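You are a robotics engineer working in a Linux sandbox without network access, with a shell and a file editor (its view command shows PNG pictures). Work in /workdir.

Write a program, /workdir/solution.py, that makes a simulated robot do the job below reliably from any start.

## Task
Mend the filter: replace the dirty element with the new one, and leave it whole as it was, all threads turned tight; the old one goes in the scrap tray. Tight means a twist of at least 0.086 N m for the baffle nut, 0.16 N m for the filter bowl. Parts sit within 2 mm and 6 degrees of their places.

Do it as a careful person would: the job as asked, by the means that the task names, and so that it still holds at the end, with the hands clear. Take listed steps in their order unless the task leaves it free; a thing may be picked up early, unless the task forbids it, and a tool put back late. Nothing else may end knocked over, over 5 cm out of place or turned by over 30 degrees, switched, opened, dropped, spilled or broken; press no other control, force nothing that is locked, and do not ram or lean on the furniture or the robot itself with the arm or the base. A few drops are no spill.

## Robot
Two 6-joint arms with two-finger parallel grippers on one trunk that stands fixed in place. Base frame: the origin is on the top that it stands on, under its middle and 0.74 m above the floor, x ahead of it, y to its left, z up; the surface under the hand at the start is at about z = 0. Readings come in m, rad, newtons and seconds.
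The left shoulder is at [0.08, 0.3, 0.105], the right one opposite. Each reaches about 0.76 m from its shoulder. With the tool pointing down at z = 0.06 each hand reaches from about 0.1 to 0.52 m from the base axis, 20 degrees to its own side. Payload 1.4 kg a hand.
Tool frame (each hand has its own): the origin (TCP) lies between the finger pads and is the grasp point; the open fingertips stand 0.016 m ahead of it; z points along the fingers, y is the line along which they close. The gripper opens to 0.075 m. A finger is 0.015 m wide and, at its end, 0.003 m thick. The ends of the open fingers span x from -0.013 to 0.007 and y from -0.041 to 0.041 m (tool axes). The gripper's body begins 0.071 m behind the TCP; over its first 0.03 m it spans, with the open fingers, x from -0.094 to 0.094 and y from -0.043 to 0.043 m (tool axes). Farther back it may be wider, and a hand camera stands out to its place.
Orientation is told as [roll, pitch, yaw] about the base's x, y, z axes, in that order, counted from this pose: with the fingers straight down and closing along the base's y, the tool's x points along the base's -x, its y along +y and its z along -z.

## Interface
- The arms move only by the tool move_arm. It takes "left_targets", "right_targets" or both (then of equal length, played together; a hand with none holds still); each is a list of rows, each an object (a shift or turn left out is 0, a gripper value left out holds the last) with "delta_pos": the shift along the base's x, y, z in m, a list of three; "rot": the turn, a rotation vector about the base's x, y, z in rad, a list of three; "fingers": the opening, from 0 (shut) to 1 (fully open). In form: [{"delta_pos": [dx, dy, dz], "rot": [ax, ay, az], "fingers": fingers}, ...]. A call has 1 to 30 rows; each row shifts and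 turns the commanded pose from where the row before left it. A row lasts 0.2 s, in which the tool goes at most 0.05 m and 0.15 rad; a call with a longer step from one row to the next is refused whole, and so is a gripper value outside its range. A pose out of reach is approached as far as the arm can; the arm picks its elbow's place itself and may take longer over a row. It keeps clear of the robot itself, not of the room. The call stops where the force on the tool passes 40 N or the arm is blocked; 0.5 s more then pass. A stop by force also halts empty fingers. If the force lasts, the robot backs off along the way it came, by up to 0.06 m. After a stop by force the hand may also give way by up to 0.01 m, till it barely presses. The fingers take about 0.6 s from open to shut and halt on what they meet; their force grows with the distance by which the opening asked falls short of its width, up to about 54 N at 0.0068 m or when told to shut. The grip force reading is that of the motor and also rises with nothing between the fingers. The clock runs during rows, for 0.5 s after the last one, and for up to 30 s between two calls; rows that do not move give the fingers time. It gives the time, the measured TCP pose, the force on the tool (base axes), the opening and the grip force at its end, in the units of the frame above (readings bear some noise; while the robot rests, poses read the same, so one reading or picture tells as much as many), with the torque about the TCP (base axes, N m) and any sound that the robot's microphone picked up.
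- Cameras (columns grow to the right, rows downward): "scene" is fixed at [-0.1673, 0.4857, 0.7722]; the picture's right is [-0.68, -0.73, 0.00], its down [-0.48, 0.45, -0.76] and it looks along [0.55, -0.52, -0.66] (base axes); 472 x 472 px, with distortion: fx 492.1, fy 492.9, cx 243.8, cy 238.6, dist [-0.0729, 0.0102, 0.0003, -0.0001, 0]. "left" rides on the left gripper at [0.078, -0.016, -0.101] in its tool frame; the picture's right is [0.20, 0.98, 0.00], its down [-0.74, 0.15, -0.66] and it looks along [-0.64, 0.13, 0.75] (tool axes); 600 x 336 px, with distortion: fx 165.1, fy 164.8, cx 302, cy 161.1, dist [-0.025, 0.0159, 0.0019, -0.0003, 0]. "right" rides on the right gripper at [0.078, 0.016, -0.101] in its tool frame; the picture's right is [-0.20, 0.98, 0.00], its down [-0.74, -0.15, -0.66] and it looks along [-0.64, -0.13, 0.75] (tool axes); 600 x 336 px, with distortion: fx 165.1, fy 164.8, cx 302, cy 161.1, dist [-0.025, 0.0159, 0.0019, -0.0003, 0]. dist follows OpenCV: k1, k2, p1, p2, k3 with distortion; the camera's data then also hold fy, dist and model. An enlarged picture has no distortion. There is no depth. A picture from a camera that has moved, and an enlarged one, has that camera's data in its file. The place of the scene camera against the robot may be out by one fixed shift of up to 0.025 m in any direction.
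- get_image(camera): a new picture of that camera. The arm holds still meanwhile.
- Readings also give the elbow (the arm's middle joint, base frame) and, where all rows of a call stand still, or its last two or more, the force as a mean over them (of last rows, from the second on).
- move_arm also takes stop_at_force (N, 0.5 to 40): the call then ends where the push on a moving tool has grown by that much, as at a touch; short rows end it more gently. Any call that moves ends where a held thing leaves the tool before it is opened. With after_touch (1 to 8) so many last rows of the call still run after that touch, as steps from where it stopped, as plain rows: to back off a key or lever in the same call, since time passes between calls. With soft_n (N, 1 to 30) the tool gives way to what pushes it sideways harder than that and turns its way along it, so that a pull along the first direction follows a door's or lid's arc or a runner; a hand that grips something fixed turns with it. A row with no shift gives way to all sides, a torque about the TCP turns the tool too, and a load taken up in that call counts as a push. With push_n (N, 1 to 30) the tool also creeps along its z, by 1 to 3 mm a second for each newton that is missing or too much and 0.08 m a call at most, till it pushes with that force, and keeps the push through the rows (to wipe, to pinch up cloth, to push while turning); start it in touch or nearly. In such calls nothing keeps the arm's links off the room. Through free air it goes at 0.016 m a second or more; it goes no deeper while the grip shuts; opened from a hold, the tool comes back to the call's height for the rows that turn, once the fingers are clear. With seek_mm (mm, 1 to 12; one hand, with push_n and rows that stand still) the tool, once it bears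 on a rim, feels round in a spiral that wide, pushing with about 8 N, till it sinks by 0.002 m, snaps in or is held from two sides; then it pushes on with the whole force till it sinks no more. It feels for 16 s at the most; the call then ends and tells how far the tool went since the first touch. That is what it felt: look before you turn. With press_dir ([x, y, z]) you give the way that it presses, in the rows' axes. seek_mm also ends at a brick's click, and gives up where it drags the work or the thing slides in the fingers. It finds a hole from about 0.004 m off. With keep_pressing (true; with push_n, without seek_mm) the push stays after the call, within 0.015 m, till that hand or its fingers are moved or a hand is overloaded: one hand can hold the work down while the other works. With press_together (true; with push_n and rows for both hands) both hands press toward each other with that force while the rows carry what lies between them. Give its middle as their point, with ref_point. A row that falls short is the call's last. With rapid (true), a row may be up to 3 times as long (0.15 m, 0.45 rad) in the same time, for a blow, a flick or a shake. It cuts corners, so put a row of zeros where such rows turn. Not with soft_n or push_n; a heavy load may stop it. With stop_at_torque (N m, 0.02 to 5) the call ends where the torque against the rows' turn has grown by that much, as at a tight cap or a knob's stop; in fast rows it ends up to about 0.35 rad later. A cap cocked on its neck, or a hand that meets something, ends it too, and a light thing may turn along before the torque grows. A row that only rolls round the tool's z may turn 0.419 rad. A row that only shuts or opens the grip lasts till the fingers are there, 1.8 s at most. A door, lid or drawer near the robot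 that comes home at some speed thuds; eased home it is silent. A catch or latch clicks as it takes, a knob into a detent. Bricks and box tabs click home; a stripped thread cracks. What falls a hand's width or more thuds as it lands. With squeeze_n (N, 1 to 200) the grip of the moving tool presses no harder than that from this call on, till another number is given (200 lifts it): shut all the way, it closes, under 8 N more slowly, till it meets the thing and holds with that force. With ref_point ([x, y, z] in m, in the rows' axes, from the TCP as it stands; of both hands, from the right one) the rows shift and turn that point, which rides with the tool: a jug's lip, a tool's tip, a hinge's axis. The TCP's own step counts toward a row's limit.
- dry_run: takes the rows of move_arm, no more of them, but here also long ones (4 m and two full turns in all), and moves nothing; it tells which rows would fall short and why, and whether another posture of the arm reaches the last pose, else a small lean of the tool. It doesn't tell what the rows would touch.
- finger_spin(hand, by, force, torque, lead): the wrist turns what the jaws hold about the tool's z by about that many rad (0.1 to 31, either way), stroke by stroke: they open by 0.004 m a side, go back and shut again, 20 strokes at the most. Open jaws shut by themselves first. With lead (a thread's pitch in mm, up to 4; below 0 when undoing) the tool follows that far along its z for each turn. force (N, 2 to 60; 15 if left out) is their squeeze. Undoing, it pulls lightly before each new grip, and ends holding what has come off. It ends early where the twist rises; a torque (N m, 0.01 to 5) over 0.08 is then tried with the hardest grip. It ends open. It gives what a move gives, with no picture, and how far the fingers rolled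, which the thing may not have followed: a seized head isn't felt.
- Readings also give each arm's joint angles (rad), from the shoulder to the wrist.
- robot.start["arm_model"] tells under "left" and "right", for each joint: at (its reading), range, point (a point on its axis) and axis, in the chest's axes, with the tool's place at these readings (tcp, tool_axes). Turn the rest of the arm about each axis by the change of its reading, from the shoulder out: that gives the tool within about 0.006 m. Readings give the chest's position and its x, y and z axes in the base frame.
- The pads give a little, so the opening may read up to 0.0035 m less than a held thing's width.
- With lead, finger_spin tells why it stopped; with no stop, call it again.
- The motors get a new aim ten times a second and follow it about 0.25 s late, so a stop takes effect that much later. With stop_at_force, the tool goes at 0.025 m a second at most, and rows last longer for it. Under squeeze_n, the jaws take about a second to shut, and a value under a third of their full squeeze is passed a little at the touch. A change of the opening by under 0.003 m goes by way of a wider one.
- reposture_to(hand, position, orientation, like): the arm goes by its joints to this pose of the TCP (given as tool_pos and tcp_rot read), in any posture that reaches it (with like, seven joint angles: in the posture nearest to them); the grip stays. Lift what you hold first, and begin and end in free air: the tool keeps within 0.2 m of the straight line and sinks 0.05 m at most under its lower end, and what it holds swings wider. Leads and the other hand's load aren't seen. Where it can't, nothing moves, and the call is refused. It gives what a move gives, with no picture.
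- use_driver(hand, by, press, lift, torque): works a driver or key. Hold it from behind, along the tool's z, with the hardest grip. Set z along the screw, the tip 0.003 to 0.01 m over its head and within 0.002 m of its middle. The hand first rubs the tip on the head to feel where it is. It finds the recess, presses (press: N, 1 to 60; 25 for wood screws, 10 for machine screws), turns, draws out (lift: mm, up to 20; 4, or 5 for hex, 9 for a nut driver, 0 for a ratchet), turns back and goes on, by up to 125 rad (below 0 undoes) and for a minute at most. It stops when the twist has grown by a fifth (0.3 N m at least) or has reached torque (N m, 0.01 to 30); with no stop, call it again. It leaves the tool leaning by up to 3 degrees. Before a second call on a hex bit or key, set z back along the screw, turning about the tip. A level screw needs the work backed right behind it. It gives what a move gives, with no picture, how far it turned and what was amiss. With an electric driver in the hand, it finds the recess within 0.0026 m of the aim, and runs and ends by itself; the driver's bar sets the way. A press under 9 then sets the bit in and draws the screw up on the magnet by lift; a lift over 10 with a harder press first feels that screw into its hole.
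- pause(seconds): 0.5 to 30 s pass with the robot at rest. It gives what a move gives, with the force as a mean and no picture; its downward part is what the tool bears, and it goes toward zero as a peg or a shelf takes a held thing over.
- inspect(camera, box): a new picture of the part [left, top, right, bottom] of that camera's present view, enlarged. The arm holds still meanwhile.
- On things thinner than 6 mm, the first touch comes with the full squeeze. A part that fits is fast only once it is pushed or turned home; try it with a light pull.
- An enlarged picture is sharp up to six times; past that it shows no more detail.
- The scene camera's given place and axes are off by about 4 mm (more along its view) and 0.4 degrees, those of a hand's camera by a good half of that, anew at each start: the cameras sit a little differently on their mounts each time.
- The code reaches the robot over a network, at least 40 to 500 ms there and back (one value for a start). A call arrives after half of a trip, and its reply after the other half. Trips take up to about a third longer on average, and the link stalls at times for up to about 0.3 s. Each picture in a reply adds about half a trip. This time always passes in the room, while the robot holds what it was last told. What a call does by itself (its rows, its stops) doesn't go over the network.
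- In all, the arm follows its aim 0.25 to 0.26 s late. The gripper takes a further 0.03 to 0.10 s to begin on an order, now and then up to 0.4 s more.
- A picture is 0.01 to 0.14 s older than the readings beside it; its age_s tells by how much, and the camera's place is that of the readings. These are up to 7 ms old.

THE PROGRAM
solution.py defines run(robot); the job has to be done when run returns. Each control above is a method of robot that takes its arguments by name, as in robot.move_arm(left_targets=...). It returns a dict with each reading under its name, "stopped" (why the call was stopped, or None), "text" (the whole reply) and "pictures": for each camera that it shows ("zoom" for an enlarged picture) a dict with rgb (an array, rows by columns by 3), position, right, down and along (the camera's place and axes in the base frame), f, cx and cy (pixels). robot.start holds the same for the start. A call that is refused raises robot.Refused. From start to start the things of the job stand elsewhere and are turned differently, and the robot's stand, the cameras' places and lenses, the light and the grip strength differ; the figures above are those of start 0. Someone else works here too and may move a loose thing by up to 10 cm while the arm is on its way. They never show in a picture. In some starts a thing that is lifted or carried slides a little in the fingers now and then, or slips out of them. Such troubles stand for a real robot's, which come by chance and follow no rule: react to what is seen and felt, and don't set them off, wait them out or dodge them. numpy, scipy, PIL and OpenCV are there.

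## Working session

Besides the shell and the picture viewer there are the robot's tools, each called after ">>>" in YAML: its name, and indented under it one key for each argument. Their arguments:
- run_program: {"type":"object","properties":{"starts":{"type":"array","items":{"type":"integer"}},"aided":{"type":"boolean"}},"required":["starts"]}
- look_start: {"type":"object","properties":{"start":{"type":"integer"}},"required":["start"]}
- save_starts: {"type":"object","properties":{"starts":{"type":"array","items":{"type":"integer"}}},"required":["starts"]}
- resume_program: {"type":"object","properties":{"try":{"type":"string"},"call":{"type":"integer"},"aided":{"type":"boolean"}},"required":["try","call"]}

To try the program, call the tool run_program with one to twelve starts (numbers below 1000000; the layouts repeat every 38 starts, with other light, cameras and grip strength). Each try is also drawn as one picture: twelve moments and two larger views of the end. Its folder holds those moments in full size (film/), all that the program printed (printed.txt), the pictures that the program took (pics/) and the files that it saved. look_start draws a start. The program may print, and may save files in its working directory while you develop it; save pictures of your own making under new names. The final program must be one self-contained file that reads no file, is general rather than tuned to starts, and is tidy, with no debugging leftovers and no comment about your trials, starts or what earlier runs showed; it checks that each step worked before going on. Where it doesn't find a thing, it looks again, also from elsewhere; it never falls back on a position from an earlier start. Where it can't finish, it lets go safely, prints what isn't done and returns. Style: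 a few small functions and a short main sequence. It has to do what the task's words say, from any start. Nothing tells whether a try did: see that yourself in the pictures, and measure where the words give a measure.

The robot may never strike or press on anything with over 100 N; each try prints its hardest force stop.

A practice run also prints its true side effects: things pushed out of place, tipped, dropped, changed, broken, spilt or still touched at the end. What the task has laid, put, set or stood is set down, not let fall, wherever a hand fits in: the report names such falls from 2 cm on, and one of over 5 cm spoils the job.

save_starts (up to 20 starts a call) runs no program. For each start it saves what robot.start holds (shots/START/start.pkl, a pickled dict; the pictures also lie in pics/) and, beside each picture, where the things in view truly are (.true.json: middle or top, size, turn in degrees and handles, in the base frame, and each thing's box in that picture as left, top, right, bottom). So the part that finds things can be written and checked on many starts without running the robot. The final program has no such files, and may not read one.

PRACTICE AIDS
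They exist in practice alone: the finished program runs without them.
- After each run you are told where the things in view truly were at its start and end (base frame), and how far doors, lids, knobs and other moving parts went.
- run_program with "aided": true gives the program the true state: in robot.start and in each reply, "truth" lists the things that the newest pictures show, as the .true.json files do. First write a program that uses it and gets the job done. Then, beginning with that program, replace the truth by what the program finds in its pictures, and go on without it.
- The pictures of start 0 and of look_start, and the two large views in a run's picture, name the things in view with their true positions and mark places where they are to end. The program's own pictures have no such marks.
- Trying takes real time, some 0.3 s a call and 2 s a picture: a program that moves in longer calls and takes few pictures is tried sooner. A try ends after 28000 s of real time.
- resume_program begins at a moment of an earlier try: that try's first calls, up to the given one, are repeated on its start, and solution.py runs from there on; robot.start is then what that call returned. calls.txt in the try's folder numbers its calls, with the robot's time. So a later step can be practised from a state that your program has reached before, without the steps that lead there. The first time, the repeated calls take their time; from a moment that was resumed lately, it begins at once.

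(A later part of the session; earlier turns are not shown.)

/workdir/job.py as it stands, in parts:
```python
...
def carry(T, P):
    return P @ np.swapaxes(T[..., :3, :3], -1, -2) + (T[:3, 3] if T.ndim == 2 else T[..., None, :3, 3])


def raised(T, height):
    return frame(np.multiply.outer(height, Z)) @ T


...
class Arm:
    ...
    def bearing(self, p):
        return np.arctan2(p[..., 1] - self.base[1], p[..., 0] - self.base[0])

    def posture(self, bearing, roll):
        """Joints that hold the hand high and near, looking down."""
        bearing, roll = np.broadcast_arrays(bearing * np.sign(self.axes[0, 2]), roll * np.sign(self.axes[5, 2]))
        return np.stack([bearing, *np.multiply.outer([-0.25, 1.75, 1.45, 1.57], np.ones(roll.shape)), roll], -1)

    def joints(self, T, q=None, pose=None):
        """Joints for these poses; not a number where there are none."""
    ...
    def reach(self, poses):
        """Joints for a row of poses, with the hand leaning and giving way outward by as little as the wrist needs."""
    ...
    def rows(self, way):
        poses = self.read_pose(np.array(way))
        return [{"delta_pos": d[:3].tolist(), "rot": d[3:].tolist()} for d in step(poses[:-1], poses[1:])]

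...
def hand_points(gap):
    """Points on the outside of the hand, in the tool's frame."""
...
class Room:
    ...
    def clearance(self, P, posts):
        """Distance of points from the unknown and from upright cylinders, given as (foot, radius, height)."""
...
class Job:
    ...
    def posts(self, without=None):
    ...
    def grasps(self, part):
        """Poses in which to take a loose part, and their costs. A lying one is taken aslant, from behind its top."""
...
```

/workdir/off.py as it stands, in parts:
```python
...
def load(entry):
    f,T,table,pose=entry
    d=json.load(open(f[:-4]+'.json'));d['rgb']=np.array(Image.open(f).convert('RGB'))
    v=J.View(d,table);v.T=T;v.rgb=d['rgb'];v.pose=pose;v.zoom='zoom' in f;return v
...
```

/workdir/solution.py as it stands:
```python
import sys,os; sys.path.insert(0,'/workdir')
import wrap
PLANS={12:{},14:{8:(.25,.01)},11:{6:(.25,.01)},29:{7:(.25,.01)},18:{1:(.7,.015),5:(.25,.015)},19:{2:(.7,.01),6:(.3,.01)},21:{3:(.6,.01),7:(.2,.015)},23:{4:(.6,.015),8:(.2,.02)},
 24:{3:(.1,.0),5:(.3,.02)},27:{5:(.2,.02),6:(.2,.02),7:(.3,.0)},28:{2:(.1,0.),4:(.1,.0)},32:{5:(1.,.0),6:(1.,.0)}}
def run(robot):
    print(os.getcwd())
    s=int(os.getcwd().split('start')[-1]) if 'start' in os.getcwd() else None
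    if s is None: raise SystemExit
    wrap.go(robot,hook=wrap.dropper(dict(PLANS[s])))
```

```bash
cd /workdir && sed -n 820,1207p job.py
```

```text
            if arm.find_mount():
                break
            arm.swing([arm.posture(bearing, roll)])
        self.measure_arm()
        views = []
        for bearing, roll in ((-0.9, -1.0), (-0.9, 0.6), (0, -1.4), (0.9, -0.6), (0.9, 1.0), (0, 1.4)):
            arm.swing([arm.posture(bearing, roll)])
            views.append((arm.q, arm.look()))
            if views[-1][1].holds(views[-1][1].pixel(self.axis)):
                self.see_filter(search=45, radius=0.085)
        for q, view in views:
            view.T = arm.true_pose(q) @ arm.mount
            self.room.note(view, self.axis)
        self.search([NEW, TRAY])

    def search(self, things):
        """Look from here and then from one lookout after another, mapping the table, until these things are found."""
        for bearing, roll in LOOKOUTS + LOOKOUTS[:1]:
            view = self.arm.look()
            self.room.note(view, self.axis)
            for thing in list(things):
                spots = [spot for spot in view.spots(thing.colour, *thing.patch()) if span(spot, self.axis) > 0.035]
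                if any(self.identify(thing, spot) for spot in spots[:3]):
                    things.remove(thing)
            if not things:
                return
            self.travel(self.arm.true_pose(self.arm.posture(bearing, roll)))
        raise Setback(f"the {things[0].name} is not to be seen")

    def identify(self, thing, spot):
        """Whether a patch of its colour is the thing, in any of the ways that it can rest."""
        view, guesses = self.arm.look(spot, thing.height + thing.radius + 0.015), {}
        for lean in thing.leans():
            patch = carry(thing.resting(lean), thing.patch()[1] * Z)
            yaws = np.arange(12) * np.pi / 6 if lean or thing is TRAY else np.zeros(1)
            guesses[lean] = standing(view.on_plane(view.pixel(spot), patch[2]), yaws) @ frame(-patch)
        return self.measure(thing, view, guesses)

    def confirm(self, thing):
        """Whether a loose thing is still about where it was."""
        T, lean = self.place[thing], self.lean[thing]
        view = self.arm.look(carry(T, thing.height / 2 * Z), max(thing.radius, thing.height / 2) + 0.035)
        return self.measure(thing, view, {lean: [T]})

    def measure(self, thing, view, guesses):
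        """Fit a loose thing from these guesses for each lean, and note its place if it is there."""
        fits = {}
        for lean, poses in guesses.items():
            doubt = [0.008, 0.008, 0.005, 0.01, 0.01, 0.3 if lean or thing is TRAY else 1e-4]
            fit = best_fit(view, partial(placed, thing.edges, thing.resting(lean)), poses, doubt, search=54)
            if fit.score > (0.5 if lean else 0.45) and view.shows(thing.colour, fit.coloured).mean() > 0.2:
                fits[lean] = fit
        if fits:
            lean = self.lean[thing] = max(fits, key=lambda lean: fits[lean].score - 0.05 * lean)
            self.place[thing] = standing(fits[lean].T[:3, 3], yaw_of(fits[lean].T))
        return bool(fits)

    def height_on_filter(self, part):
        """The height at which the part is seen on the filter, or None."""
        seat = self.arm.head() @ frame(part.seat * Z)
        view = self.arm.look(carry(seat, part.height / 2 * Z), part.height / 2 + 0.025)
        fit = best_fit(view, part.edges, raised(seat, np.array([0, 0.007])), [0.001, 0.001, 0.004, 0.01, 0.01, 1e-4], search=24)
        if fit.score > 0.35 and view.shows(part.colour, fit.coloured).mean() > 0.2:
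            return fit.T[2, 3]

    def locate(self, part):
        """Find a part anew, on the filter or else on the table."""
        self.travel(hand_pose(self.axis + 0.17 * Z, self.arm.bearing(self.axis), 0.3))
        self.see_filter()
        z = self.height_on_filter(part)
        if z is None:
            self.search([part])
        else:
            self.stack[part] = z

    def see_filter(self, search=24, radius=0.065):
        arm, whole = self.arm, filter_edges(self.stack)

        def model(eye):
            if not self.load:
                return whole(eye)
            return past_cylinder(whole(eye), eye, self.load.radius + 0.001, 0, self.load.height, load)

        load = inv(arm.head()) @ arm.pose @ self.held if self.load else None
        return arm.calibrate(arm.look(self.axis + 0.04 * Z, radius), model, search)

    def check_grip(self):
        excess = self.arm.reading("finger_gap") - self.load.width
        if not -0.003 < excess < (0.012 if self.lean.get(self.load) else 0.003):
            raise Setback(f"the {self.load.name} is not in the fingers as it should be")

    def see_load(self):
        """Measure how the part sits in the fingers, through which it may have slid."""
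        self.check_grip()
        part, guess = self.load, self.arm.pose @ frame(-self.held[1, 3] * Y) @ self.held
        view = self.arm.look(carry(guess, part.height / 2 * Z), part.height / 2 + 0.025)
        axes = np.kron(np.eye(2), self.held[:3, :3].T)
        doubt = axes @ np.diag([0.003, 0.0006, 0.003, 0.01, 0.06, 0.01]) ** 2 @ axes.T
        fit = best_fit(view, part.edges, raised(guess, np.arange(0, -0.022, -0.004)), doubt, search=24)
        if fit.score < 0.35:
            raise Setback(f"the {part.name} sits askew in the fingers")
        self.held = inv(self.arm.pose) @ fit.T

    # Taking and putting

    def grip(self, part):
        self.arm.fingers(0, squeeze_n=part.squeeze)
        self.load = part
        self.check_grip()
        if part in self.stack:
            self.held = inv(self.arm.pose) @ standing(self.axis + self.stack[part] * Z, yaw_of(self.arm.pose @ self.held))

    def release(self):
        self.arm.fingers(self.load.width + OPENING)
        self.load = None

    def rise(self, height):
        self.arm.swing(self.arm.reach(raised(self.arm.pose, np.linspace(0, height, 4)[1:])))

    def grasps(self, part):
        """Poses in which to take a loose part, and their costs. A lying one is taken aslant, from behind its top."""
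        T, lean = self.place[part], self.lean[part]
        if not lean:
            tilts = part.tilt + np.array([0, 0.2, 0.4, -0.3, -0.5])[:, None]
            poses = carrying(part.held(tilts), T[:3, 3], self.arm.bearing(T[:3, 3]) + YAWS)
            return poses, 4 * abs(tilts - part.tilt) + 0.3 * abs(YAWS)
        tilts = np.array([0.72, -0.55, 0.45, -0.3, 0.15, -0.05])
        point = carry(part.resting(lean), min(0.7 * part.height, part.grip) * Z)
        poses = T @ hand_pose(point, np.pi * (tilts > 0), tilts) @ frame(min(point[2] - 0.02, 0) * Z)
        return poses, -5 * abs(tilts)

    def pick_up(self, part):
        """Take a loose part; one that lies is stood up first."""
        arm, gap, hover = self.arm, part.width + OPENING, part.height - part.grip + 0.035
        for _ in range(7):
            poses, cost = self.grasps(part)
            planned = poses[self.choose(poses, cost, gap, 0.02, without=part)]
            self.held = inv(planned) @ self.place[part]
            self.travel(raised(planned, hover), gap)
            if not self.confirm(part):
                self.search([part])
                continue
            grasp = self.place[part] @ inv(self.held)
            if np.linalg.norm(step(planned, grasp) * [1, 1, 1, 0.04, 0.04, 0.04]) > 0.009:
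                continue
            arm.straight(raised(grasp, hover - 0.02))
            arm.settle(grasp, within=0.0015, tries=2, pace=0.01)
            self.grip(part)
            del self.place[part]
            if not self.lean[part]:
                return
            tilt = -np.arcsin(grasp[2, 0])
            self.held = part.held(np.clip(tilt - np.sign(tilt) * np.pi / 2, -0.63, 0.8))
            self.park(part)
        raise Setback(f"the {part.name} does not keep still")

    def take_off(self, part):
        arm, ahead, foot = self.arm, self.arm.bearing(self.axis), self.axis + self.stack[part] * Z
        rolls = np.array([-SWEEP]) if part.turns else YAWS
        tilts = part.tilt + np.array([0] if part.turns else [0, 0.15, 0.3])[:, None]
        clear = max([STUD_TOP] + [z + inner.height for inner, z in self.stack.items() if inner is not part]) + 0.005
        poses, gap = carrying(part.held(tilts), foot, ahead + rolls), part.width + OPENING
        grasp = poses[self.choose(poses, 2 * tilts + 0.5 * abs(rolls), gap, clear - foot[2], without=self.stack)]
        self.held, roll = inv(grasp) @ standing(foot), wrapped(yaw_of(grasp) - ahead)
        self.travel(raised(grasp, self.top + 0.025 - grasp[2, 3]), gap)
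        self.see_filter()
        arm.settle(self.over(foot[2], roll), within=0.0015, tries=2, pace=0.012)
        self.grip(part)
        if part.turns:
            self.unscrew(part)
        arm.straight(self.over(clear, self.roll), pace=0.008)
        self.check_grip()
        del self.stack[part]

    def bring(self, feet, cost):
        """Carry the part to just over the best of these spots; gives that spot and the hand's yaw."""
        yaws = self.arm.bearing(feet)[:, None] + YAWS
        poses = carrying(self.held, feet[:, None], yaws)
        best = self.choose(poses, cost[:, None] + 0.3 * abs(YAWS), self.load.width + OPENING, 0.02)
        self.travel(raised(poses[best], 0.045))
        return feet[best[0]], yaws[best]

    def let_go(self):
        """Take back any push, open, and lift the fingers clear of the part."""
        height = self.load.height + 0.035 - (self.arm.pose[2, 3] - self.foot[2])
        self.arm.straight(self.arm.pose)
        self.release()
        self.rise(height)

    def set_down(self, foot, yaw):
        """Lower the part step by step until the hand lags behind, and let go."""
        arm, part = self.arm, self.load
        arm.swing(arm.reach(raised(carrying(self.held, foot, yaw), np.array([0.032, 0.022]))))
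        for z in np.arange(0.016, -0.03, -0.004):
            arm.straight(carrying(self.held, foot + z * Z, yaw), pace=0.005, bound=True)
            if self.foot[2] > foot[2] + z + 0.005:
                break
        if self.foot[2] > foot[2] + 0.027:
            self.spoilt.append((foot, 0.02, 0.03))
            raise Setback(f"something lies under the {part.name}")
        self.place[part], self.lean[part] = standing(self.foot, yaw_of(arm.pose @ self.held)), 0
        self.let_go()
        if not self.confirm(part):
            self.search([part])

    def park(self, part):
        feet = self.room.cells[::4, ::4].reshape(-1, 3)
        room, stretch = self.room.clearance(feet, self.posts()), abs(span(feet, self.arm.base) - 0.27)
        fair = (room > part.radius + 0.02) & (stretch < 0.09) & (feet[:, 0] > 0.14) & (span(feet, self.axis) > 0.11)
        fair &= span(feet, self.place[TRAY][:3, 3]) > TRAY.radius
        cost = (30 * np.maximum(0.08 - room, 0) + 2 * span(feet, self.axis) + 3 * stretch)[fair]
        best = cost.argsort()[:12]
        self.set_down(*self.bring(feet[fair][best], cost[best]))

    def scrap(self, part):
        inside = np.array([(x, y, TRAY_FLOOR) for x in (-0.018, 0, 0.018) for y in (-0.01, 0, 0.01)])
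        for _ in range(4):
            tray = self.place[TRAY]
            foot, yaw = self.bring(carry(tray, inside), 30 * span(inside, np.zeros(3)))
            if self.confirm(TRAY):
                self.set_down(carry(self.place[TRAY] @ inv(tray), foot), yaw)
                break
            self.search([TRAY])
        if self.load or (abs(carry(inv(self.place[TRAY]), self.place[part][:3, 3])[:2]) > [0.043, 0.033]).any():
            raise Setback(f"the {part.name} is not in the tray")

    # Threads and seats

    def stroke(self, z, roll, **options):
        """Roll the hand about the filter's axis, easing in and out."""
        start = self.roll
        s = (1 - np.cos(np.linspace(0, np.pi, int(abs(roll - start) / 0.27) + 2)[1:])) / 2
        return self.arm.follow(self.arm.joints(self.over(z, start + s * (roll - start))), rapid=True, **options)

    def regrip(self, part, roll):
        self.release()
        self.held = part.held()
        self.stroke(self.stack[part], roll)
        self.arm.settle(self.over(self.stack[part], roll), within=0.0015, tries=2)
        self.grip(part)

    def comes_off(self):
        """Pull lightly; a part that its thread holds is let down again."""
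        before = self.arm.pose
        self.arm.straight(raised(before, 0.007), pace=0.004, bound=True)
        if self.arm.pose[2, 3] - before[2, 3] > 0.004:
            return True
        self.arm.straight(before)
        return False

    def unscrew(self, part):
        for _ in range(2 * part.turns + 4):
            self.stack[part] = min(self.stack[part] + part.pitch * SWEEP / np.pi, part.seat + part.turns * part.pitch)
            self.stroke(self.stack[part], SWEEP, bound=True)
            if self.comes_off():
                return
            self.regrip(part, -SWEEP)
        raise Setback(f"the {part.name} does not come off")

    def tighten(self, part):
        """Turn on in small steps; true once the twist has read tight twice running."""
        count = 0
        for roll in np.arange(self.roll, -SWEEP - 0.1, -0.06)[1:9]:
            self.arm.follow(self.arm.joints(self.over(self.stack[part], roll))[None], bound=True)
            count = count + 1 if self.arm.reading("moment")[2] > part.twist else 0
            if count == 2:
                return True
        return False

    def screw_home(self, part):
        turned = 2 * SWEEP
        for _ in range(2 * part.turns + 4):
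            self.regrip(part, SWEEP)
            self.stack[part] = max(self.stack[part] - part.pitch * SWEEP / np.pi, part.seat)
            easy = self.stroke(self.stack[part], -SWEEP, bound=True, stop_at_torque=0.6 * part.twist)
            tight = not easy and self.tighten(part)
            turned += SWEEP - self.roll
            if tight and turned > 0.75 * 2 * np.pi * part.turns:
                self.stack[part] = part.seat
                return
            if tight:
                raise Setback(f"the {part.name} jams before it is home")
        raise Setback(f"the {part.name} does not get tight")

    def press_home(self, part):
        """Push the part down to its seat; the guard has to be heard snapping in."""
        self.arm.heard = ""
        for depth in (0.004, 0.009, 0.014):
            self.arm.straight(self.over(part.seat - depth, self.roll), pace=0.005, bound=True)
            if part is not GUARD or "snap" in self.arm.heard:
                self.stack[part] = part.seat
                return
        raise Setback(f"the {part.name} does not snap in")

    def enters(self, part, roll, aside):
        """Lower the part onto the filter; true if it has gone on, or its thread has caught."""
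        self.arm.settle(frame(aside) @ self.over(part.mouth + 0.004, roll), pace=0.012)
        self.arm.straight(frame(aside) @ self.over(part.mouth - 0.009, roll), pace=0.003, bound=True)
        self.check_grip()
        if not part.turns:
            return self.foot[2] < part.mouth - 0.005
        self.stroke(self.foot[2] - 0.004, -SWEEP, bound=True)
        if self.comes_off():
            return False
        self.stack[part] = part.seat + (part.turns - SWEEP / np.pi) * part.pitch
        return True

    def mount(self, part):
        hover, rolls = self.top + 0.01, np.array([SWEEP]) if part.turns else YAWS
        if not part.turns:
            rolls = np.r_[rolls, wrapped(yaw_of(inv(self.held)) - self.arm.bearing(self.axis))]
        poses = self.over(part.seat, rolls)
        cost = abs(yaw_of(poses @ self.held)) if part is GUARD else abs(rolls)
        roll = rolls[self.choose(poses, cost, part.width + OPENING, hover - part.seat, without=self.stack)]
        for attempt in range(6):
            self.travel(self.over(hover, roll))
            self.see_load()
            self.see_filter()
            if self.enters(part, roll, turn(2.4 * attempt * Z) @ (0.0004 * attempt * X)):
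                break
        else:
            raise Setback(f"the {part.name} does not go on")
        (self.screw_home if part.turns else self.press_home)(part)
        self.let_go()
        self.see_filter()
        z = self.height_on_filter(part)
        if z is None or z > part.seat + 0.004:
            raise Setback(f"the {part.name} is not seen in its seat")

    # Whole steps

    def free_hand(self):
        """Stand down what the hand still carries, or else open it and lift it clear."""
        gap = self.arm.reading("finger_gap")
        if self.load and self.load not in self.stack and gap > self.load.width - 0.003:
            self.park(self.load)
        elif self.load:
            self.release()
            self.rise(0.04)

    def move(self, part, deliver):
        """Take a part from where it is and deliver it. After a setback, find it anew and start over."""
        for attempt in range(6):
            try:
                if attempt:
                    self.free_hand()
                    self.stack.pop(part, None)
                    self.place.pop(part, None)
                    self.locate(part)
                (self.take_off if part in self.stack else self.pick_up)(part)
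                return deliver(part)
            except Setback as setback:
                print(f"Setback with the {part.name}: {setback}")
        raise Setback(f"too many setbacks with the {part.name}")

    def withdraw(self):
        self.free_hand()
        self.travel(self.arm.true_pose(self.arm.posture(0, 0)))


def steps(job):
    return [
        ("find the filter, the new element and the scrap tray", job.survey),
        ("take off the bowl guard", lambda: job.move(GUARD, job.park)),
        ("unscrew the filter bowl", lambda: job.move(BOWL, job.park)),
        ("unscrew the baffle nut", lambda: job.move(NUT, job.park)),
        ("put the dirty element in the scrap tray", lambda: job.move(OLD, job.scrap)),
        ("put on the new element", lambda: job.move(NEW, job.mount)),
        ("screw the baffle nut tight", lambda: job.move(NUT, job.mount)),
        ("screw the filter bowl tight", lambda: job.move(BOWL, job.mount)),
        ("put on the bowl guard", lambda: job.move(GUARD, job.mount)),
    ]


def run(robot):
    job = Job(robot)
    todo = steps(job)
    try:
        while todo:
            todo[0][1]()
            todo.pop(0)
        print("The filter is mended.")
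    except (Setback, robot.Refused) as why:
        print(f"Stopped: {why}. Not done: " + "; ".join(name for name, _ in todo) + ".")
    try:
        job.withdraw()
    except (Setback, robot.Refused) as why:
        print(f"The hand could not withdraw: {why}")
```

```bash
cd /workdir && cat wrap.py && cat ev.py && cat off.py && cat sheet.py
```

```text
"""dev wrapper: logging, overlays, checkpoints"""
import sys,os,pickle,time,functools,traceback
sys.path.insert(0,'/workdir')
import numpy as np, cv2
import job as J
np.set_printoptions(linewidth=220,suppress=True,precision=3)
S=dict(n=0,truth={},job=None,k=0,t=0,depth=0,views=[])
LOG=open('log.txt','w')
def log(*a):
    print(f"[{S['n']} {S['t']:.0f}]",*a,file=LOG,flush=True)
class Count:
    def __init__(s,robot): s._r=robot;s.start=robot.start;s.Refused=robot.Refused;note(robot.start)
    def __getattr__(s,k):
        f=getattr(s._r,k)
        def g(**kw):
            S['n']+=1;r=f(**kw);note(r)
            if S['t']-S.get('t0',0)>S.get('limit',380): raise RuntimeError('step too long')
            if r.get('stopped'): log('  STOP',r['stopped'][:110])
            if 'short' in r['text'] and (k!='dry_run' or S.get('verbose')): log('  SHORT',k,r['text'][r['text'].find('short')-30:][:150].replace('\n',' '))
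            if 'heard' in r['text']: log('  HEARD',r['text'].partition('heard')[2][:60].split('\n')[0])
            return r
        return g
def note(r):
    S['t']=r.get('t',S['t'])
    for t in r.get('truth',[]):
        if 'centre' in t: S['truth'][t['name']]=(t['centre'],t['yaw'],t['tilt'],S['n'])
def tr(thing): return S['truth'].get(thing.name)
def mm(v): return (np.asarray(v)*1000).round(1).tolist()
_V=J.View.__init__
def vinit(self,picture,*a):
    _V(self,picture,*a);self.rgb=picture['rgb'];self.n=S['n']
J.View.__init__=vinit
def overlay(view,model,T,k=1.5):
    im=cv2.resize(view.rgb,None,fx=k,fy=k,interpolation=cv2.INTER_CUBIC)
    e=model(view.eye(T));uv,al,out=J.drawn(view,e,T);m,w=J.nearest_edges(view,uv,al,out,e[:,9].astype(int),.7)
    for u,o,ww in zip(uv,m,w):
        if abs(u).max()<5000: cv2.circle(im,tuple(np.round((u+.5)*k-.5).astype(int).tolist()),1,(0,255,0) if ww>.4 and abs(o)<1 else (255,0,255),-1)
    return im
def report(view,model,guess,fit,tag):
    d=J.offset(guess,fit.T)
    log(f'  fit {tag} {fit.score:.2f} d',mm(fit.T[:3,3]-guess[:3,3]),np.degrees(d[3:]).round(1).tolist())
    os.makedirs('ov',exist_ok=True);S['k']=S['k']+1 if S.get('kn')==view.n else 0;S['kn']=view.n;cv2.imwrite(f'ov/{view.n:03d}_{tag}{S["k"] or ""}.jpg',overlay(view,model,fit.T)[...,::-1])
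_F=J.Fit.__init__
def finit(self,view,model,guess,*a,**k):
    _F(self,view,model,guess,*a,**k);self.guess=guess
    if not S.get('quiet'): report(view,model,guess,self,sys._getframe(1).f_code.co_name)
J.Fit.__init__=finit
_B=J.best_fit
def bfit(view,model,*a,**k):
    S['quiet']=1;f=_B(view,model,*a,**k);S['quiet']=0;report(view,model,f.guess,f,sys._getframe(1).f_code.co_name);return f
J.best_fit=bfit
_L=J.Arm.look
def look(self,*a,**k):
    v=_L(self,*a,**k);S['views'].append((v.n,self.side,v.T,v.table,self.pose));return v
J.Arm.look=look
def state(j):
    a=j.arm;r=a.reply;T=a.pose;s=f"tcp {mm(T[:3,3])} roll {j.roll:.2f} lean {np.degrees(np.arccos(-T[2,2])):.0f} gap {a.reading('finger_gap')} F {a.reading('wrist_force')} Mz {a.reading('moment')[2]}"
    if j.load: s+=f" foot-axis {mm(j.foot-j.axis)}"
    return s
def traced(cls,name,full=True):
    f=getattr(cls,name)
    @functools.wraps(f)
    def g(self,*a,**k):
        args=[x.name for x in a if isinstance(x,J.Thing)]
        try: r=f(self,*a,**k)
        except J.Setback as e:
            if not hasattr(e,'seen'): e.seen=1;log('SETBACK in',name,e,state(self))
            raise
        things=[x for x in a if isinstance(x,J.Thing)] or ([self.load] if self.load else [])
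        extra=''
        if name in('measure','see_load','height_on_filter') and things:
            t=things[0];T=self.arm.pose@self.held if name=='see_load' else self.place[t]@t.resting(self.lean[t]) if t in self.place else None
            extra=f"est {None if T is None else mm(J.carry(T,t.height/2*J.Z))} lean {self.lean.get(t,0):.1f} true {tr(t)}"+(f' z {r}' if name[0]=='h' else '')
            if name=='see_load': extra+=f" held {mm(self.held[:3,3])} {np.degrees(self.held[:2,2]).round(1).tolist()}"
        log(name,*args,'' if r is None or not isinstance(r,(bool,np.bool_)) else bool(r),state(self) if full else '',extra)
        return r
    setattr(cls,name,g)
for n in 'travel grip comes_off tighten enters press_home stroke pick_up take_off set_down free_hand let_go'.split():
    if hasattr(J.Job,n): traced(J.Job,n)
for n in 'measure see_load height_on_filter search'.split(): traced(J.Job,n,False)
def draw_map(j,name):
    r=j.room;im=np.zeros(r.bare.shape+(3,),np.uint8);im[r.bare]=(90,60,30);im[r.margin<0]=(60,60,160);im[~r.bare&(r.margin>=0)]=(120,120,120)
    im=cv2.resize(im,None,fx=2,fy=2,interpolation=cv2.INTER_NEAREST)
    px=lambda p:tuple(int(v) for v in ((np.asarray(p)-r.CORNER)[1::-1]/r.CELL*2+1))
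    for p,rad,h in j.posts(): cv2.circle(im,px(p),max(1,int(rad/r.CELL*2)),(0,255,255),1)
    for n,(c,yaw,*_) in S['truth'].items():
        cv2.circle(im,px(c),2,(0,255,0),-1)
        if 'leaflet' in n:
            R=J.turn(np.radians(yaw)*J.Z);cv2.polylines(im,[np.array([px(c+R@[x,y,0]) for x,y in((.21,.0965),(-.21,.0965),(-.21,-.0965),(.21,-.0965))])],True,(0,255,0))
    cv2.imwrite(name,im[::-1,::-1])
def checkpoint(j,name):
    rs=[a.robot for a in j.arms]
    for a in j.arms: a.robot=None
    pickle.dump((j,S['n'],S['truth']),open(f'ck_{name}.pkl','wb'))
    for a,r in zip(j.arms,rs): a.robot=r
J.Thing.__reduce__=lambda s:(thing_named,(s.name,))
def thing_named(n): return next(t for t in (J.GUARD,J.BOWL,J.NUT,J.OLD,J.NEW,J.TRAY) if t.name==n)
def go(robot,first=0,last=99,ck=None,hook=None):
    robot=Count(robot)
    if ck:
        j,S['n'],S['truth']=pickle.load(open(ck,'rb'))
        for a in j.arms: a.robot=robot
    else: j=J.Job(robot)
    S['job']=j;S['t']=robot.start['t']
    try:
        for i,(name,act) in list(enumerate(J.steps(j)))[first:last]:
            S['t0']=S['t'];log('=== STEP',i,name);checkpoint(j,i)
            if hook: hook(j,i)
            act();draw_map(j,'map.png')
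            if i==0: log('side',j.arm.side,'axis',mm(j.axis),'true',tr(J.GUARD))
        checkpoint(j,'end')
        if last>9: j.withdraw()
        print('DONE t',round(S['t']),'calls',S['n'])
    except Exception as e:
        log(traceback.format_exc());print('FAILED',repr(e)[:200],'t',round(S['t']),'call',S['n'])
    pickle.dump(S['views'],open('views.pkl','wb'))


def dropper(plan):
    """plan: {step: n}: open the fingers in the n-th loaded travel of that step, part of the way along."""
    T=J.Job.travel;state=dict(step=None,n=0)
    def travel(self,goal,gap=None):
        if self.load and state['step'] in plan and not self.lean.get(self.load):
            frac,wait=plan.pop(state['step'])
            sw=self.arm.swing
            def swing(stops,**k):
                n=max(1,int(round(frac*len(stops))));sw(stops[:n])
                a=self.arm;rs=np.random.RandomState(S['n']);d=rs.randn(3)*[1,1,0];d=d/np.linalg.norm(d)*wait
                a.send([dict(delta_pos=d.tolist(),fingers=1.0),dict(delta_pos=d.tolist()),dict(delta_pos=(-d).tolist()),dict(delta_pos=(-d).tolist(),fingers=0.)]+[{}]*4)
                log('DROPPED',self.load.name);raise J.Setback('dropped on purpose')
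            self.arm.swing=swing
            try: return T(self,goal,gap)
            finally: del self.arm.swing
        return T(self,goal,gap)
    J.Job.travel=travel
    def hook(j,i): state['step']=i
    return hook
import sys,re,glob,numpy as np
for run in sorted(glob.glob(f'runs/{sys.argv[1]}_*')):
    o=[];L=open(run+'/log.txt').read().split('\n');step=-1
    for i,l in enumerate(L):
        if '=== STEP' in l: step=l.split()[4]
        m=re.search(r'fit (\w+) ([\d.]+) d (\[.*?\])',l)
        if m and step not in('0',-1):
            k,sc,d=m[1],float(m[2]),np.array(eval(m[3]))
            if sc<{'see_load':.5,'calibrate':.48,'recognise':.52,'check_seat':.45}.get(k,0) or abs(d).max()>(4 if k!='recognise' else 6): o.append(f"s{step}{l.split()[0]}]{k[:6]} {sc} {d.round().astype(int).tolist()}")
        if 'enters' in l and 'False' in l: o.append(f"s{step}{l.split()[0]}]NOENTER")
        if 'SETBACK' in l: o.append(f"s{step}{l.split()[0]}]SB "+l.split('SETBACK in')[1][:45])
        if 'HEARD' in l and 'pop' not in l and 'snap' not in l: o.append(f"s{step}{l.split()[0]}]"+l.split('HEARD')[1])
    print(run[5:],'|',' | '.join(o[:int(sys.argv[2]) if len(sys.argv)>2 else 12]))
import pickle,json,glob,os,re,numpy as np,cv2
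from PIL import Image
import job as J
np.set_printoptions(linewidth=220,suppress=True,precision=3)
def views(run):
    fs=sorted((f for f in glob.glob(f'{run}/pics/*.png') if '/000_' not in f),key=lambda f:int(os.path.basename(f).split('_')[0]))
    vs=pickle.load(open(f'{run}/views.pkl','rb'))
    if len(fs)!=len(vs): print('mismatch',run,len(fs),len(vs))
    return {n:(f,T,table,pose) for f,(n,side,T,table,pose) in zip(fs,vs)}
def load(entry):
    f,T,table,pose=entry
    d=json.load(open(f[:-4]+'.json'));d['rgb']=np.array(Image.open(f).convert('RGB'))
    v=J.View(d,table);v.T=T;v.rgb=d['rgb'];v.pose=pose;v.zoom='zoom' in f;return v
def overlay(view,model,T,k=1.5):
    im=cv2.resize(view.rgb,None,fx=k,fy=k,interpolation=cv2.INTER_CUBIC)
    e=model(view.eye(T));uv,al,out=J.drawn(view,e,T);m,w=J.nearest_edges(view,uv,al,out,e[:,9].astype(int),.7)
    for u,o,ww in zip(uv,m,w):
        if abs(u).max()<5000: cv2.circle(im,tuple(np.round((u+.5)*k-.5).astype(int).tolist()),1,(0,255,0) if ww>.4 and abs(o)<1 else (255,0,255),-1)
    return im
def crop(im,uv,r):
    im=np.pad(im,((r,r),(r,r),(0,0)));u,v=np.clip(np.round(uv).astype(int),0,[im.shape[1]-2*r-1,im.shape[0]-2*r-1]);return im[v:v+2*r,u:u+2*r]
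def grid(ims,cols,name):
    h=max(i.shape[0] for i in ims);w=max(i.shape[1] for i in ims);rows=-(-len(ims)//cols)
    W=np.zeros((rows*h,cols*w,3),np.uint8)
    for j,i in enumerate(ims): W[j//cols*h:][:i.shape[0],j%cols*w:][:,:i.shape[1]]=i
    Image.fromarray(W).save(name)
import sys
from PIL import Image, ImageDraw
def sheet(files,out,cols=3,scale=1.0):
    ims=[Image.open(f).convert('RGB') for f in files]
    ims=[i.resize((int(i.width*scale),int(i.height*scale)),Image.LANCZOS) for i in ims]
    w=max(i.width for i in ims);h=max(i.height for i in ims)
    rows=(len(ims)+cols-1)//cols
    W=Image.new('RGB',(w*cols,h*rows))
    for j,i in enumerate(ims):
        W.paste(i,(w*(j%cols),h*(j//cols)))
        ImageDraw.Draw(W).text((w*(j%cols)+3,h*(j//cols)+3),files[j].split('/')[-1],fill=(255,255,0))
    W.save(out)
if __name__=='__main__':
    sheet(sys.argv[4:],sys.argv[1],int(sys.argv[2]),float(sys.argv[3]))
```

```bash
cd /workdir && cp solution.py drop_plans.py && cp job.py solution.py && tail -n 60 runs/023_start12/log.txt | cut -c1-220 | head -70
```

```text
[253 341]   fit measure 0.36 d [2.1, -5.2, -1.4] [-0.0, 0.0, 1.4]
[253 341] measure new element True  est [138.7, -249.5, 15.5] lean 0.0 true ([0.138, -0.249, 0.014], 176.0, 0, 253)
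[253 341] search   
[263 341] SETBACK in pick_up the hand has no room or does not reach tcp [292.3, -347.3, 203.7] roll 1.72 lean 12 gap 0.0492 F [1.7, -1.1, 1.7] Mz -0.02
[263 341] free_hand  tcp [292.3, -347.3, 203.7] roll 1.72 lean 12 gap 0.0492 F [1.7, -1.1, 1.7] Mz -0.02 
[264 346] travel  tcp [268.8, -375.4, 169.1] roll 0.00 lean 17 gap 0.0492 F [2.1, -1.3, 0.5] Mz 0.03 
[265 346]   fit calibrate 0.72 d [-0.4, -0.1, 0.0] [-0.0, 0.2, -0.0]
[266 346]   fit height_on_filter 0.10 d [-0.3, 0.3, -4.3] [0.0, 0.1, -0.0]
[266 346] height_on_filter new element   est None lean 0.0 true ([0.138, -0.249, 0.014], 176.0, 0, 266) z None
[268 346]   fit measure 0.08 d [6.1, 12.0, -4.8] [-0.0, 0.0, -0.0]
[268 346]   fit measure 0.25 d [-12.9, 3.2, -0.1] [0.0, -0.0, -8.5]
[268 346] measure new element False  est None lean 0.0 true ([0.138, -0.249, 0.014], 176.0, 0, 268)
[269 351] travel  tcp [292.2, -346.3, 203.7] roll 1.72 lean 12 gap 0.0492 F [-1.0, -2.0, -0.8] Mz -0.05 
[271 351]   fit measure 0.69 d [3.1, -6.5, 1.7] [0.0, 0.3, -0.0]
[271 351]   fit measure 0.37 d [2.1, -5.1, -1.3] [-0.0, 0.0, 0.7]
[271 351] measure new element True  est [138.6, -249.1, 15.7] lean 0.0 true ([0.138, -0.249, 0.014], 176.0, 0, 271)
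[271 351] search   
[281 351] SETBACK in pick_up the hand has no room or does not reach tcp [292.2, -346.3, 203.7] roll 1.72 lean 12 gap 0.0492 F [-1.0, -2.0, -0.8] Mz -0.05
[281 351] free_hand  tcp [292.2, -346.3, 203.7] roll 1.72 lean 12 gap 0.0492 F [-1.0, -2.0, -0.8] Mz -0.05 
[282 357] travel  tcp [270.3, -376.1, 169.5] roll 0.00 lean 17 gap 0.0492 F [3.6, -1.7, 4.7] Mz 0.09 
[283 357]   fit calibrate 0.71 d [0.4, 0.4, 0.3] [-0.1, 0.2, 0.0]
[284 357]   fit height_on_filter 0.08 d [-0.5, -0.2, -3.6] [-0.0, 0.1, -0.0]
[284 357] height_on_filter new element   est None lean 0.0 true ([0.138, -0.249, 0.014], 176.0, 0, 284) z None
[286 357]   fit measure 0.07 d [-5.2, 6.6, -2.7] [-0.0, -0.0, 0.0]
[286 357]   fit measure 0.29 d [-7.2, 8.0, -3.2] [-0.0, -0.0, -8.5]
[286 357] measure new element False  est None lean 0.0 true ([0.138, -0.249, 0.014], 176.0, 0, 286)
[287 357]   fit measure 0.36 d [-16.1, -3.6, -4.5] [-0.1, -0.0, -0.0]
[287 357]   fit measure 0.47 d [-9.2, -3.5, -3.4] [0.0, -0.0, -0.2]
[287 357] measure new element False  est None lean 0.0 true ([0.138, -0.249, 0.014], 176.0, 0, 287)
[288 363] travel  tcp [292.0, -347.3, 202.8] roll 1.72 lean 12 gap 0.0492 F [1.8, -1.2, 2.0] Mz -0.02 
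[290 363]   fit measure 0.63 d [3.2, -6.4, 0.4] [-0.0, 0.2, 0.0]
[290 363]   fit measure 0.39 d [2.6, -5.7, -1.5] [-0.0, 0.0, 0.3]
[290 363] measure new element True  est [138.0, -249.4, 14.4] lean 0.0 true ([0.138, -0.249, 0.014], 176.0, 0, 290)
[290 363] search   
[298 363] SETBACK in pick_up the hand has no room or does not reach tcp [292.0, -347.3, 202.8] roll 1.72 lean 12 gap 0.0492 F [1.8, -1.2, 2.0] Mz -0.02
[298 363] free_hand  tcp [292.0, -347.3, 202.8] roll 1.72 lean 12 gap 0.0492 F [1.8, -1.2, 2.0] Mz -0.02 
[299 368] travel  tcp [268.8, -375.7, 171.0] roll 0.00 lean 17 gap 0.0492 F [1.5, -0.5, 1.1] Mz 0.04 
[300 368]   fit calibrate 0.72 d [-0.4, -0.5, 0.0] [-0.0, 0.1, -0.1]
[301 368]   fit height_on_filter 0.10 d [-0.1, 0.1, -1.6] [0.0, -0.0, 0.0]
[301 368] height_on_filter new element   est None lean 0.0 true ([0.138, -0.249, 0.014], 176.0, 0, 301) z None
[303 368]   fit measure 0.06 d [5.4, 10.4, -4.7] [-0.0, 0.0, 0.0]
[303 368]   fit measure 0.29 d [-13.3, 4.4, 0.1] [0.0, -0.0, -8.6]
[303 368] measure new element False  est None lean 0.0 true ([0.138, -0.249, 0.014], 176.0, 0, 303)
[304 373] travel  tcp [291.5, -346.8, 201.3] roll 1.72 lean 12 gap 0.0492 F [4.0, -1.5, 2.9] Mz -0.03 
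[306 373]   fit measure 0.65 d [3.1, -6.3, 1.3] [0.0, 0.3, -0.0]
[306 373]   fit measure 0.36 d [2.2, -5.0, -1.5] [-0.0, 0.0, 1.3]
[306 373] measure new element True  est [138.8, -249.8, 15.3] lean 0.0 true ([0.138, -0.249, 0.014], 176.0, 0, 306)
[306 373] search   
[316 373] SETBACK in pick_up the hand has no room or does not reach tcp [291.5, -346.8, 201.3] roll 1.72 lean 12 gap 0.0492 F [4.0, -1.5, 2.9] Mz -0.03
[316 373] Traceback (most recent call last):
  File "/workdir/wrap.py", line 109, in go
    act();draw_map(j,'map.png')
    ~~~^^
  File "/workdir/job.py", line 1187, in <lambda>
    ("put on the new element", lambda: job.move(NEW, job.mount)),
                                       ~~~~~~~~^^^^^^^^^^^^^^^^
  File "/workdir/job.py", line 1173, in move
    raise Setback(f"too many setbacks with the {part.name}")
job.Setback: too many setbacks with the new element
```

>>> run_program:
  starts: [39]

```text
start 39: the program ran to its end; ended at 629 s after 359 calls; force stops 0; side effects: none; picture: runs/024_start39/film.png
truly, at the start (base frame, m): new element middle [0.33, 0.156, 0.014], turned -176.0 degrees; baffle nut middle [0.368, 0.075, 0.091], turned -90.0 degrees; filter bowl middle [0.368, 0.075, 0.086], turned -90.0 degrees; bowl guard middle [0.368, 0.075, 0.074], turned -90.0 degrees; dirty element middle [0.368, 0.075, 0.068], turned -90.0 degrees; scrap tray top [0.245, -0.067, 0.004], turned 93.0 degrees; green lens middle [0.328, 0.445, 0.029], turned 90.0 degrees; buzzer middle [0.418, 0.51, 0.014], turned 90.0 degrees; red lens middle [0.298, 0.53, 0.029], turned 90.0 degrees; air filter leaflet middle [0.574, 0.07, 0.133], turned -82.0 degrees; scrap tray middle [0.245, -0.067, 0.015], turned -87.0 degrees;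 signal tower leaflet middle [0.637, 0.635, 0.133], turned -90.0 degrees
truly, at the end (base frame, m): new element middle [0.368, 0.075, 0.068], turned -166.0 degrees; baffle nut middle [0.368, 0.075, 0.091], turned -56.0 degrees; filter bowl middle [0.368, 0.075, 0.086], turned 57.0 degrees; bowl guard middle [0.368, 0.075, 0.074], turned -89.0 degrees; dirty element middle [0.246, -0.066, 0.018], turned -48.0 degrees; scrap tray top [0.245, -0.067, 0.004], turned 93.0 degrees; green lens middle [0.328, 0.445, 0.029], turned 90.0 degrees; scrap tray middle [0.245, -0.067, 0.015], turned -87.0 degrees; air filter leaflet middle [0.574, 0.07, 0.133], turned -82.0 degrees
The filter is mended.
```

```bash
cd /workdir && grep -n "=== STEP" runs/023_start12/log.txt; cat > solution.py <<'EOF'
import sys,os,pickle; sys.path.insert(0,'/workdir')
import wrap, job as J, numpy as np
def run(robot):
    j,n,truth=pickle.load(open('/workdir/runs/023_start12/ck_5.pkl','rb'))
    for a in j.arms: a.robot=robot
    arm=j.arm; part=J.NEW
    print(arm.side, j.place[part][:3,3], arm.base)
    poses,cost=j.grasps(part)
    slack=arm.slack(arm.joints(np.array([poses,J.raised(poses,0.02)]))).min(0)
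    room=j.room.clearance(J.carry(poses,J.hand_points(0.05)),j.posts(part)).min(-1)
    print(slack.round(2)); print((room*1000).round())
    for idx in np.argwhere((slack>0.02)&(room>-0.01)):
        T=poses[tuple(idx)]
        for hs in ([0.1,0.05,0],[0.04,0.02,0]):
            try: down=arm.reach(J.raised(T,np.array(hs)))
            except J.Setback: print(idx,'noreach');continue
            way=[*np.linspace(arm.aim,arm.posture(arm.bearing(T[:3,3]),0.0),12),*down]
            t=robot.dry_run(**{arm.side+'_targets':arm.rows(way)})['text']
            print(idx,hs[0],t[:330].replace('\n',' '))
EOF
```

```text
1:[0 0] === STEP 0 find the filter, the new element and the scrap tray
31:[49 60] === STEP 1 take off the bowl guard
42:[69 84] === STEP 2 unscrew the filter bowl
66:[110 150] === STEP 3 unscrew the baffle nut
114:[193 292] === STEP 4 put the dirty element in the scrap tray
126:[214 318] === STEP 5 put on the new element
```

>>> resume_program:
  try: "023_start12"
  call: 214
  aided: true

```text
start 12: the program ran to its end; ended at 334 s after 104 calls; force stops 0; side effects: none; picture: runs/025_start12/film.png
truly, at the start (base frame, m): new element middle [0.138, -0.249, 0.014], turned 176.0 degrees; baffle nut middle [0.268, -0.375, 0.091], turned -90.0 degrees; filter bowl middle [0.268, -0.375, 0.086], turned -90.0 degrees; bowl guard middle [0.268, -0.375, 0.074], turned -90.0 degrees; dirty element middle [0.268, -0.375, 0.068], turned -90.0 degrees; scrap tray top [0.119, -0.486, 0.004], turned 141.0 degrees; signal tower leaflet middle [0.537, 0.185, 0.133], turned -90.0 degrees; air filter leaflet middle [0.458, -0.431, 0.133], turned -93.0 degrees; buzzer middle [0.318, 0.06, 0.014], turned 90.0 degrees; scrap tray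 middle [0.119, -0.486, 0.015], turned -39.0 degrees; red lens middle [0.198, 0.08, 0.029], turned 90.0 degrees; green lens middle [0.228, -0.005, 0.029], turned 90.0 degrees
truly, at the end (base frame, m): new element middle [0.138, -0.249, 0.014], turned 176.0 degrees; baffle nut middle [0.219, -0.12, 0.009], turned -114.0 degrees; filter bowl middle [0.298, -0.197, 0.042], turned -8.0 degrees; bowl guard middle [0.28, -0.501, 0.03], turned -114.0 degrees; dirty element middle [0.118, -0.485, 0.018], turned 166.0 degrees; scrap tray top [0.119, -0.486, 0.004], turned 141.0 degrees; scrap tray middle [0.119, -0.486, 0.015], turned -39.0 degrees; red lens middle [0.198, 0.08, 0.029], turned 90.0 degrees; buzzer middle [0.318, 0.06, 0.014], turned 90.0 degrees; signal tower leaflet middle [0.537, 0.185, 0.133], turned -90.0 degrees; air filter leaflet middle [0.458, -0.431, 0.133], turned -93.0 degrees; green lens middle [0.228, -0.005, 0.029], turned 90.0 degrees
12: the arm would meet the robot's body; short by 0.025 m and 0.07 rad; no clear posture reaches the last pose from here; it does with the tool turned by [-0.401, 0.332, 0.017] rad about the base axes)
[4 8] 0.1 right hand would fall short: row 13, 14 (row 13: the arm would meet the robot's body; short by 0.011 m and 0.017 rad; no clear posture reaches the last pose from here; it does with the tool turned by [-0.489, 0.192, 0.017] rad about the base axes)
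[4 8] 0.04 right hand would fall short: row 12, 13, 14 (row 12: the arm would meet the robot's body; short by 0.016 m and 0.07 rad; no clear posture reaches the last pose from here; it does with the tool turned by [-0.489, 0.192, 0.017] rad about the base axes)
[4 9] 0.1 right hand would fall short: row 13, 14 (row 13: the arm would meet the robot's body; short by 0.048 m and 0.052 rad; no clear posture reaches the last pose from here; it does with the tool turned by [-0.175, 0.192, -0.035] rad about the base axes)
[4 9] 0.04 right hand would fall short: row 12, 13, 14 (row 12: the arm would meet the robot's body; short by 0.008 m and 0.052 rad; no clear posture reaches the last pose from here; it does with the tool turned by [-0.175, 0.192, -0.035] rad about the base axes)
[ 4 10] 0.1 right hand would fall short: row 13, 14 (row 13: the arm would meet the robot's body; short by 0.04 m and 0.035 rad; no clear posture reaches the last pose from here; it does with the tool turned by [-0.105, 0.506, -0.105] rad about the base axes)
[ 4 10] 0.04 right hand would fall short: row 12, 13, 14 (row 12: the arm would meet the robot's body; short by 0.016 m and 0.122 rad; no clear posture reaches the last pose from here; it does with the tool turned by [-0.105, 0.506, -0.105] rad about the base axes)
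[ 4 11] 0.1 right hand would fall short: row 13, 14 (row 13: the arm would meet the robot's body; short by 0.031 m and 0.07 rad; no clear posture reaches the last pose from here)
[ 4 11] 0.04 right hand would fall short: row 12, 13, 14 (row 12: the arm would meet the robot's body; short by 0.021 m and 0.192 rad; no clear posture reaches the last pose from here)
[ 4 12] 0.1 right hand would fall short: row 13, 14 (row 13: the arm would meet the robot's body; short by 0.043 m and 0.122 rad; no clear posture reaches the last pose from here)
[ 4 12] 0.04 right hand would fall short: row 12, 13, 14 (row 12: the arm would meet the robot's body; short by 0.022 m and 0.244 rad; no clear posture reaches the last pose from here)
```

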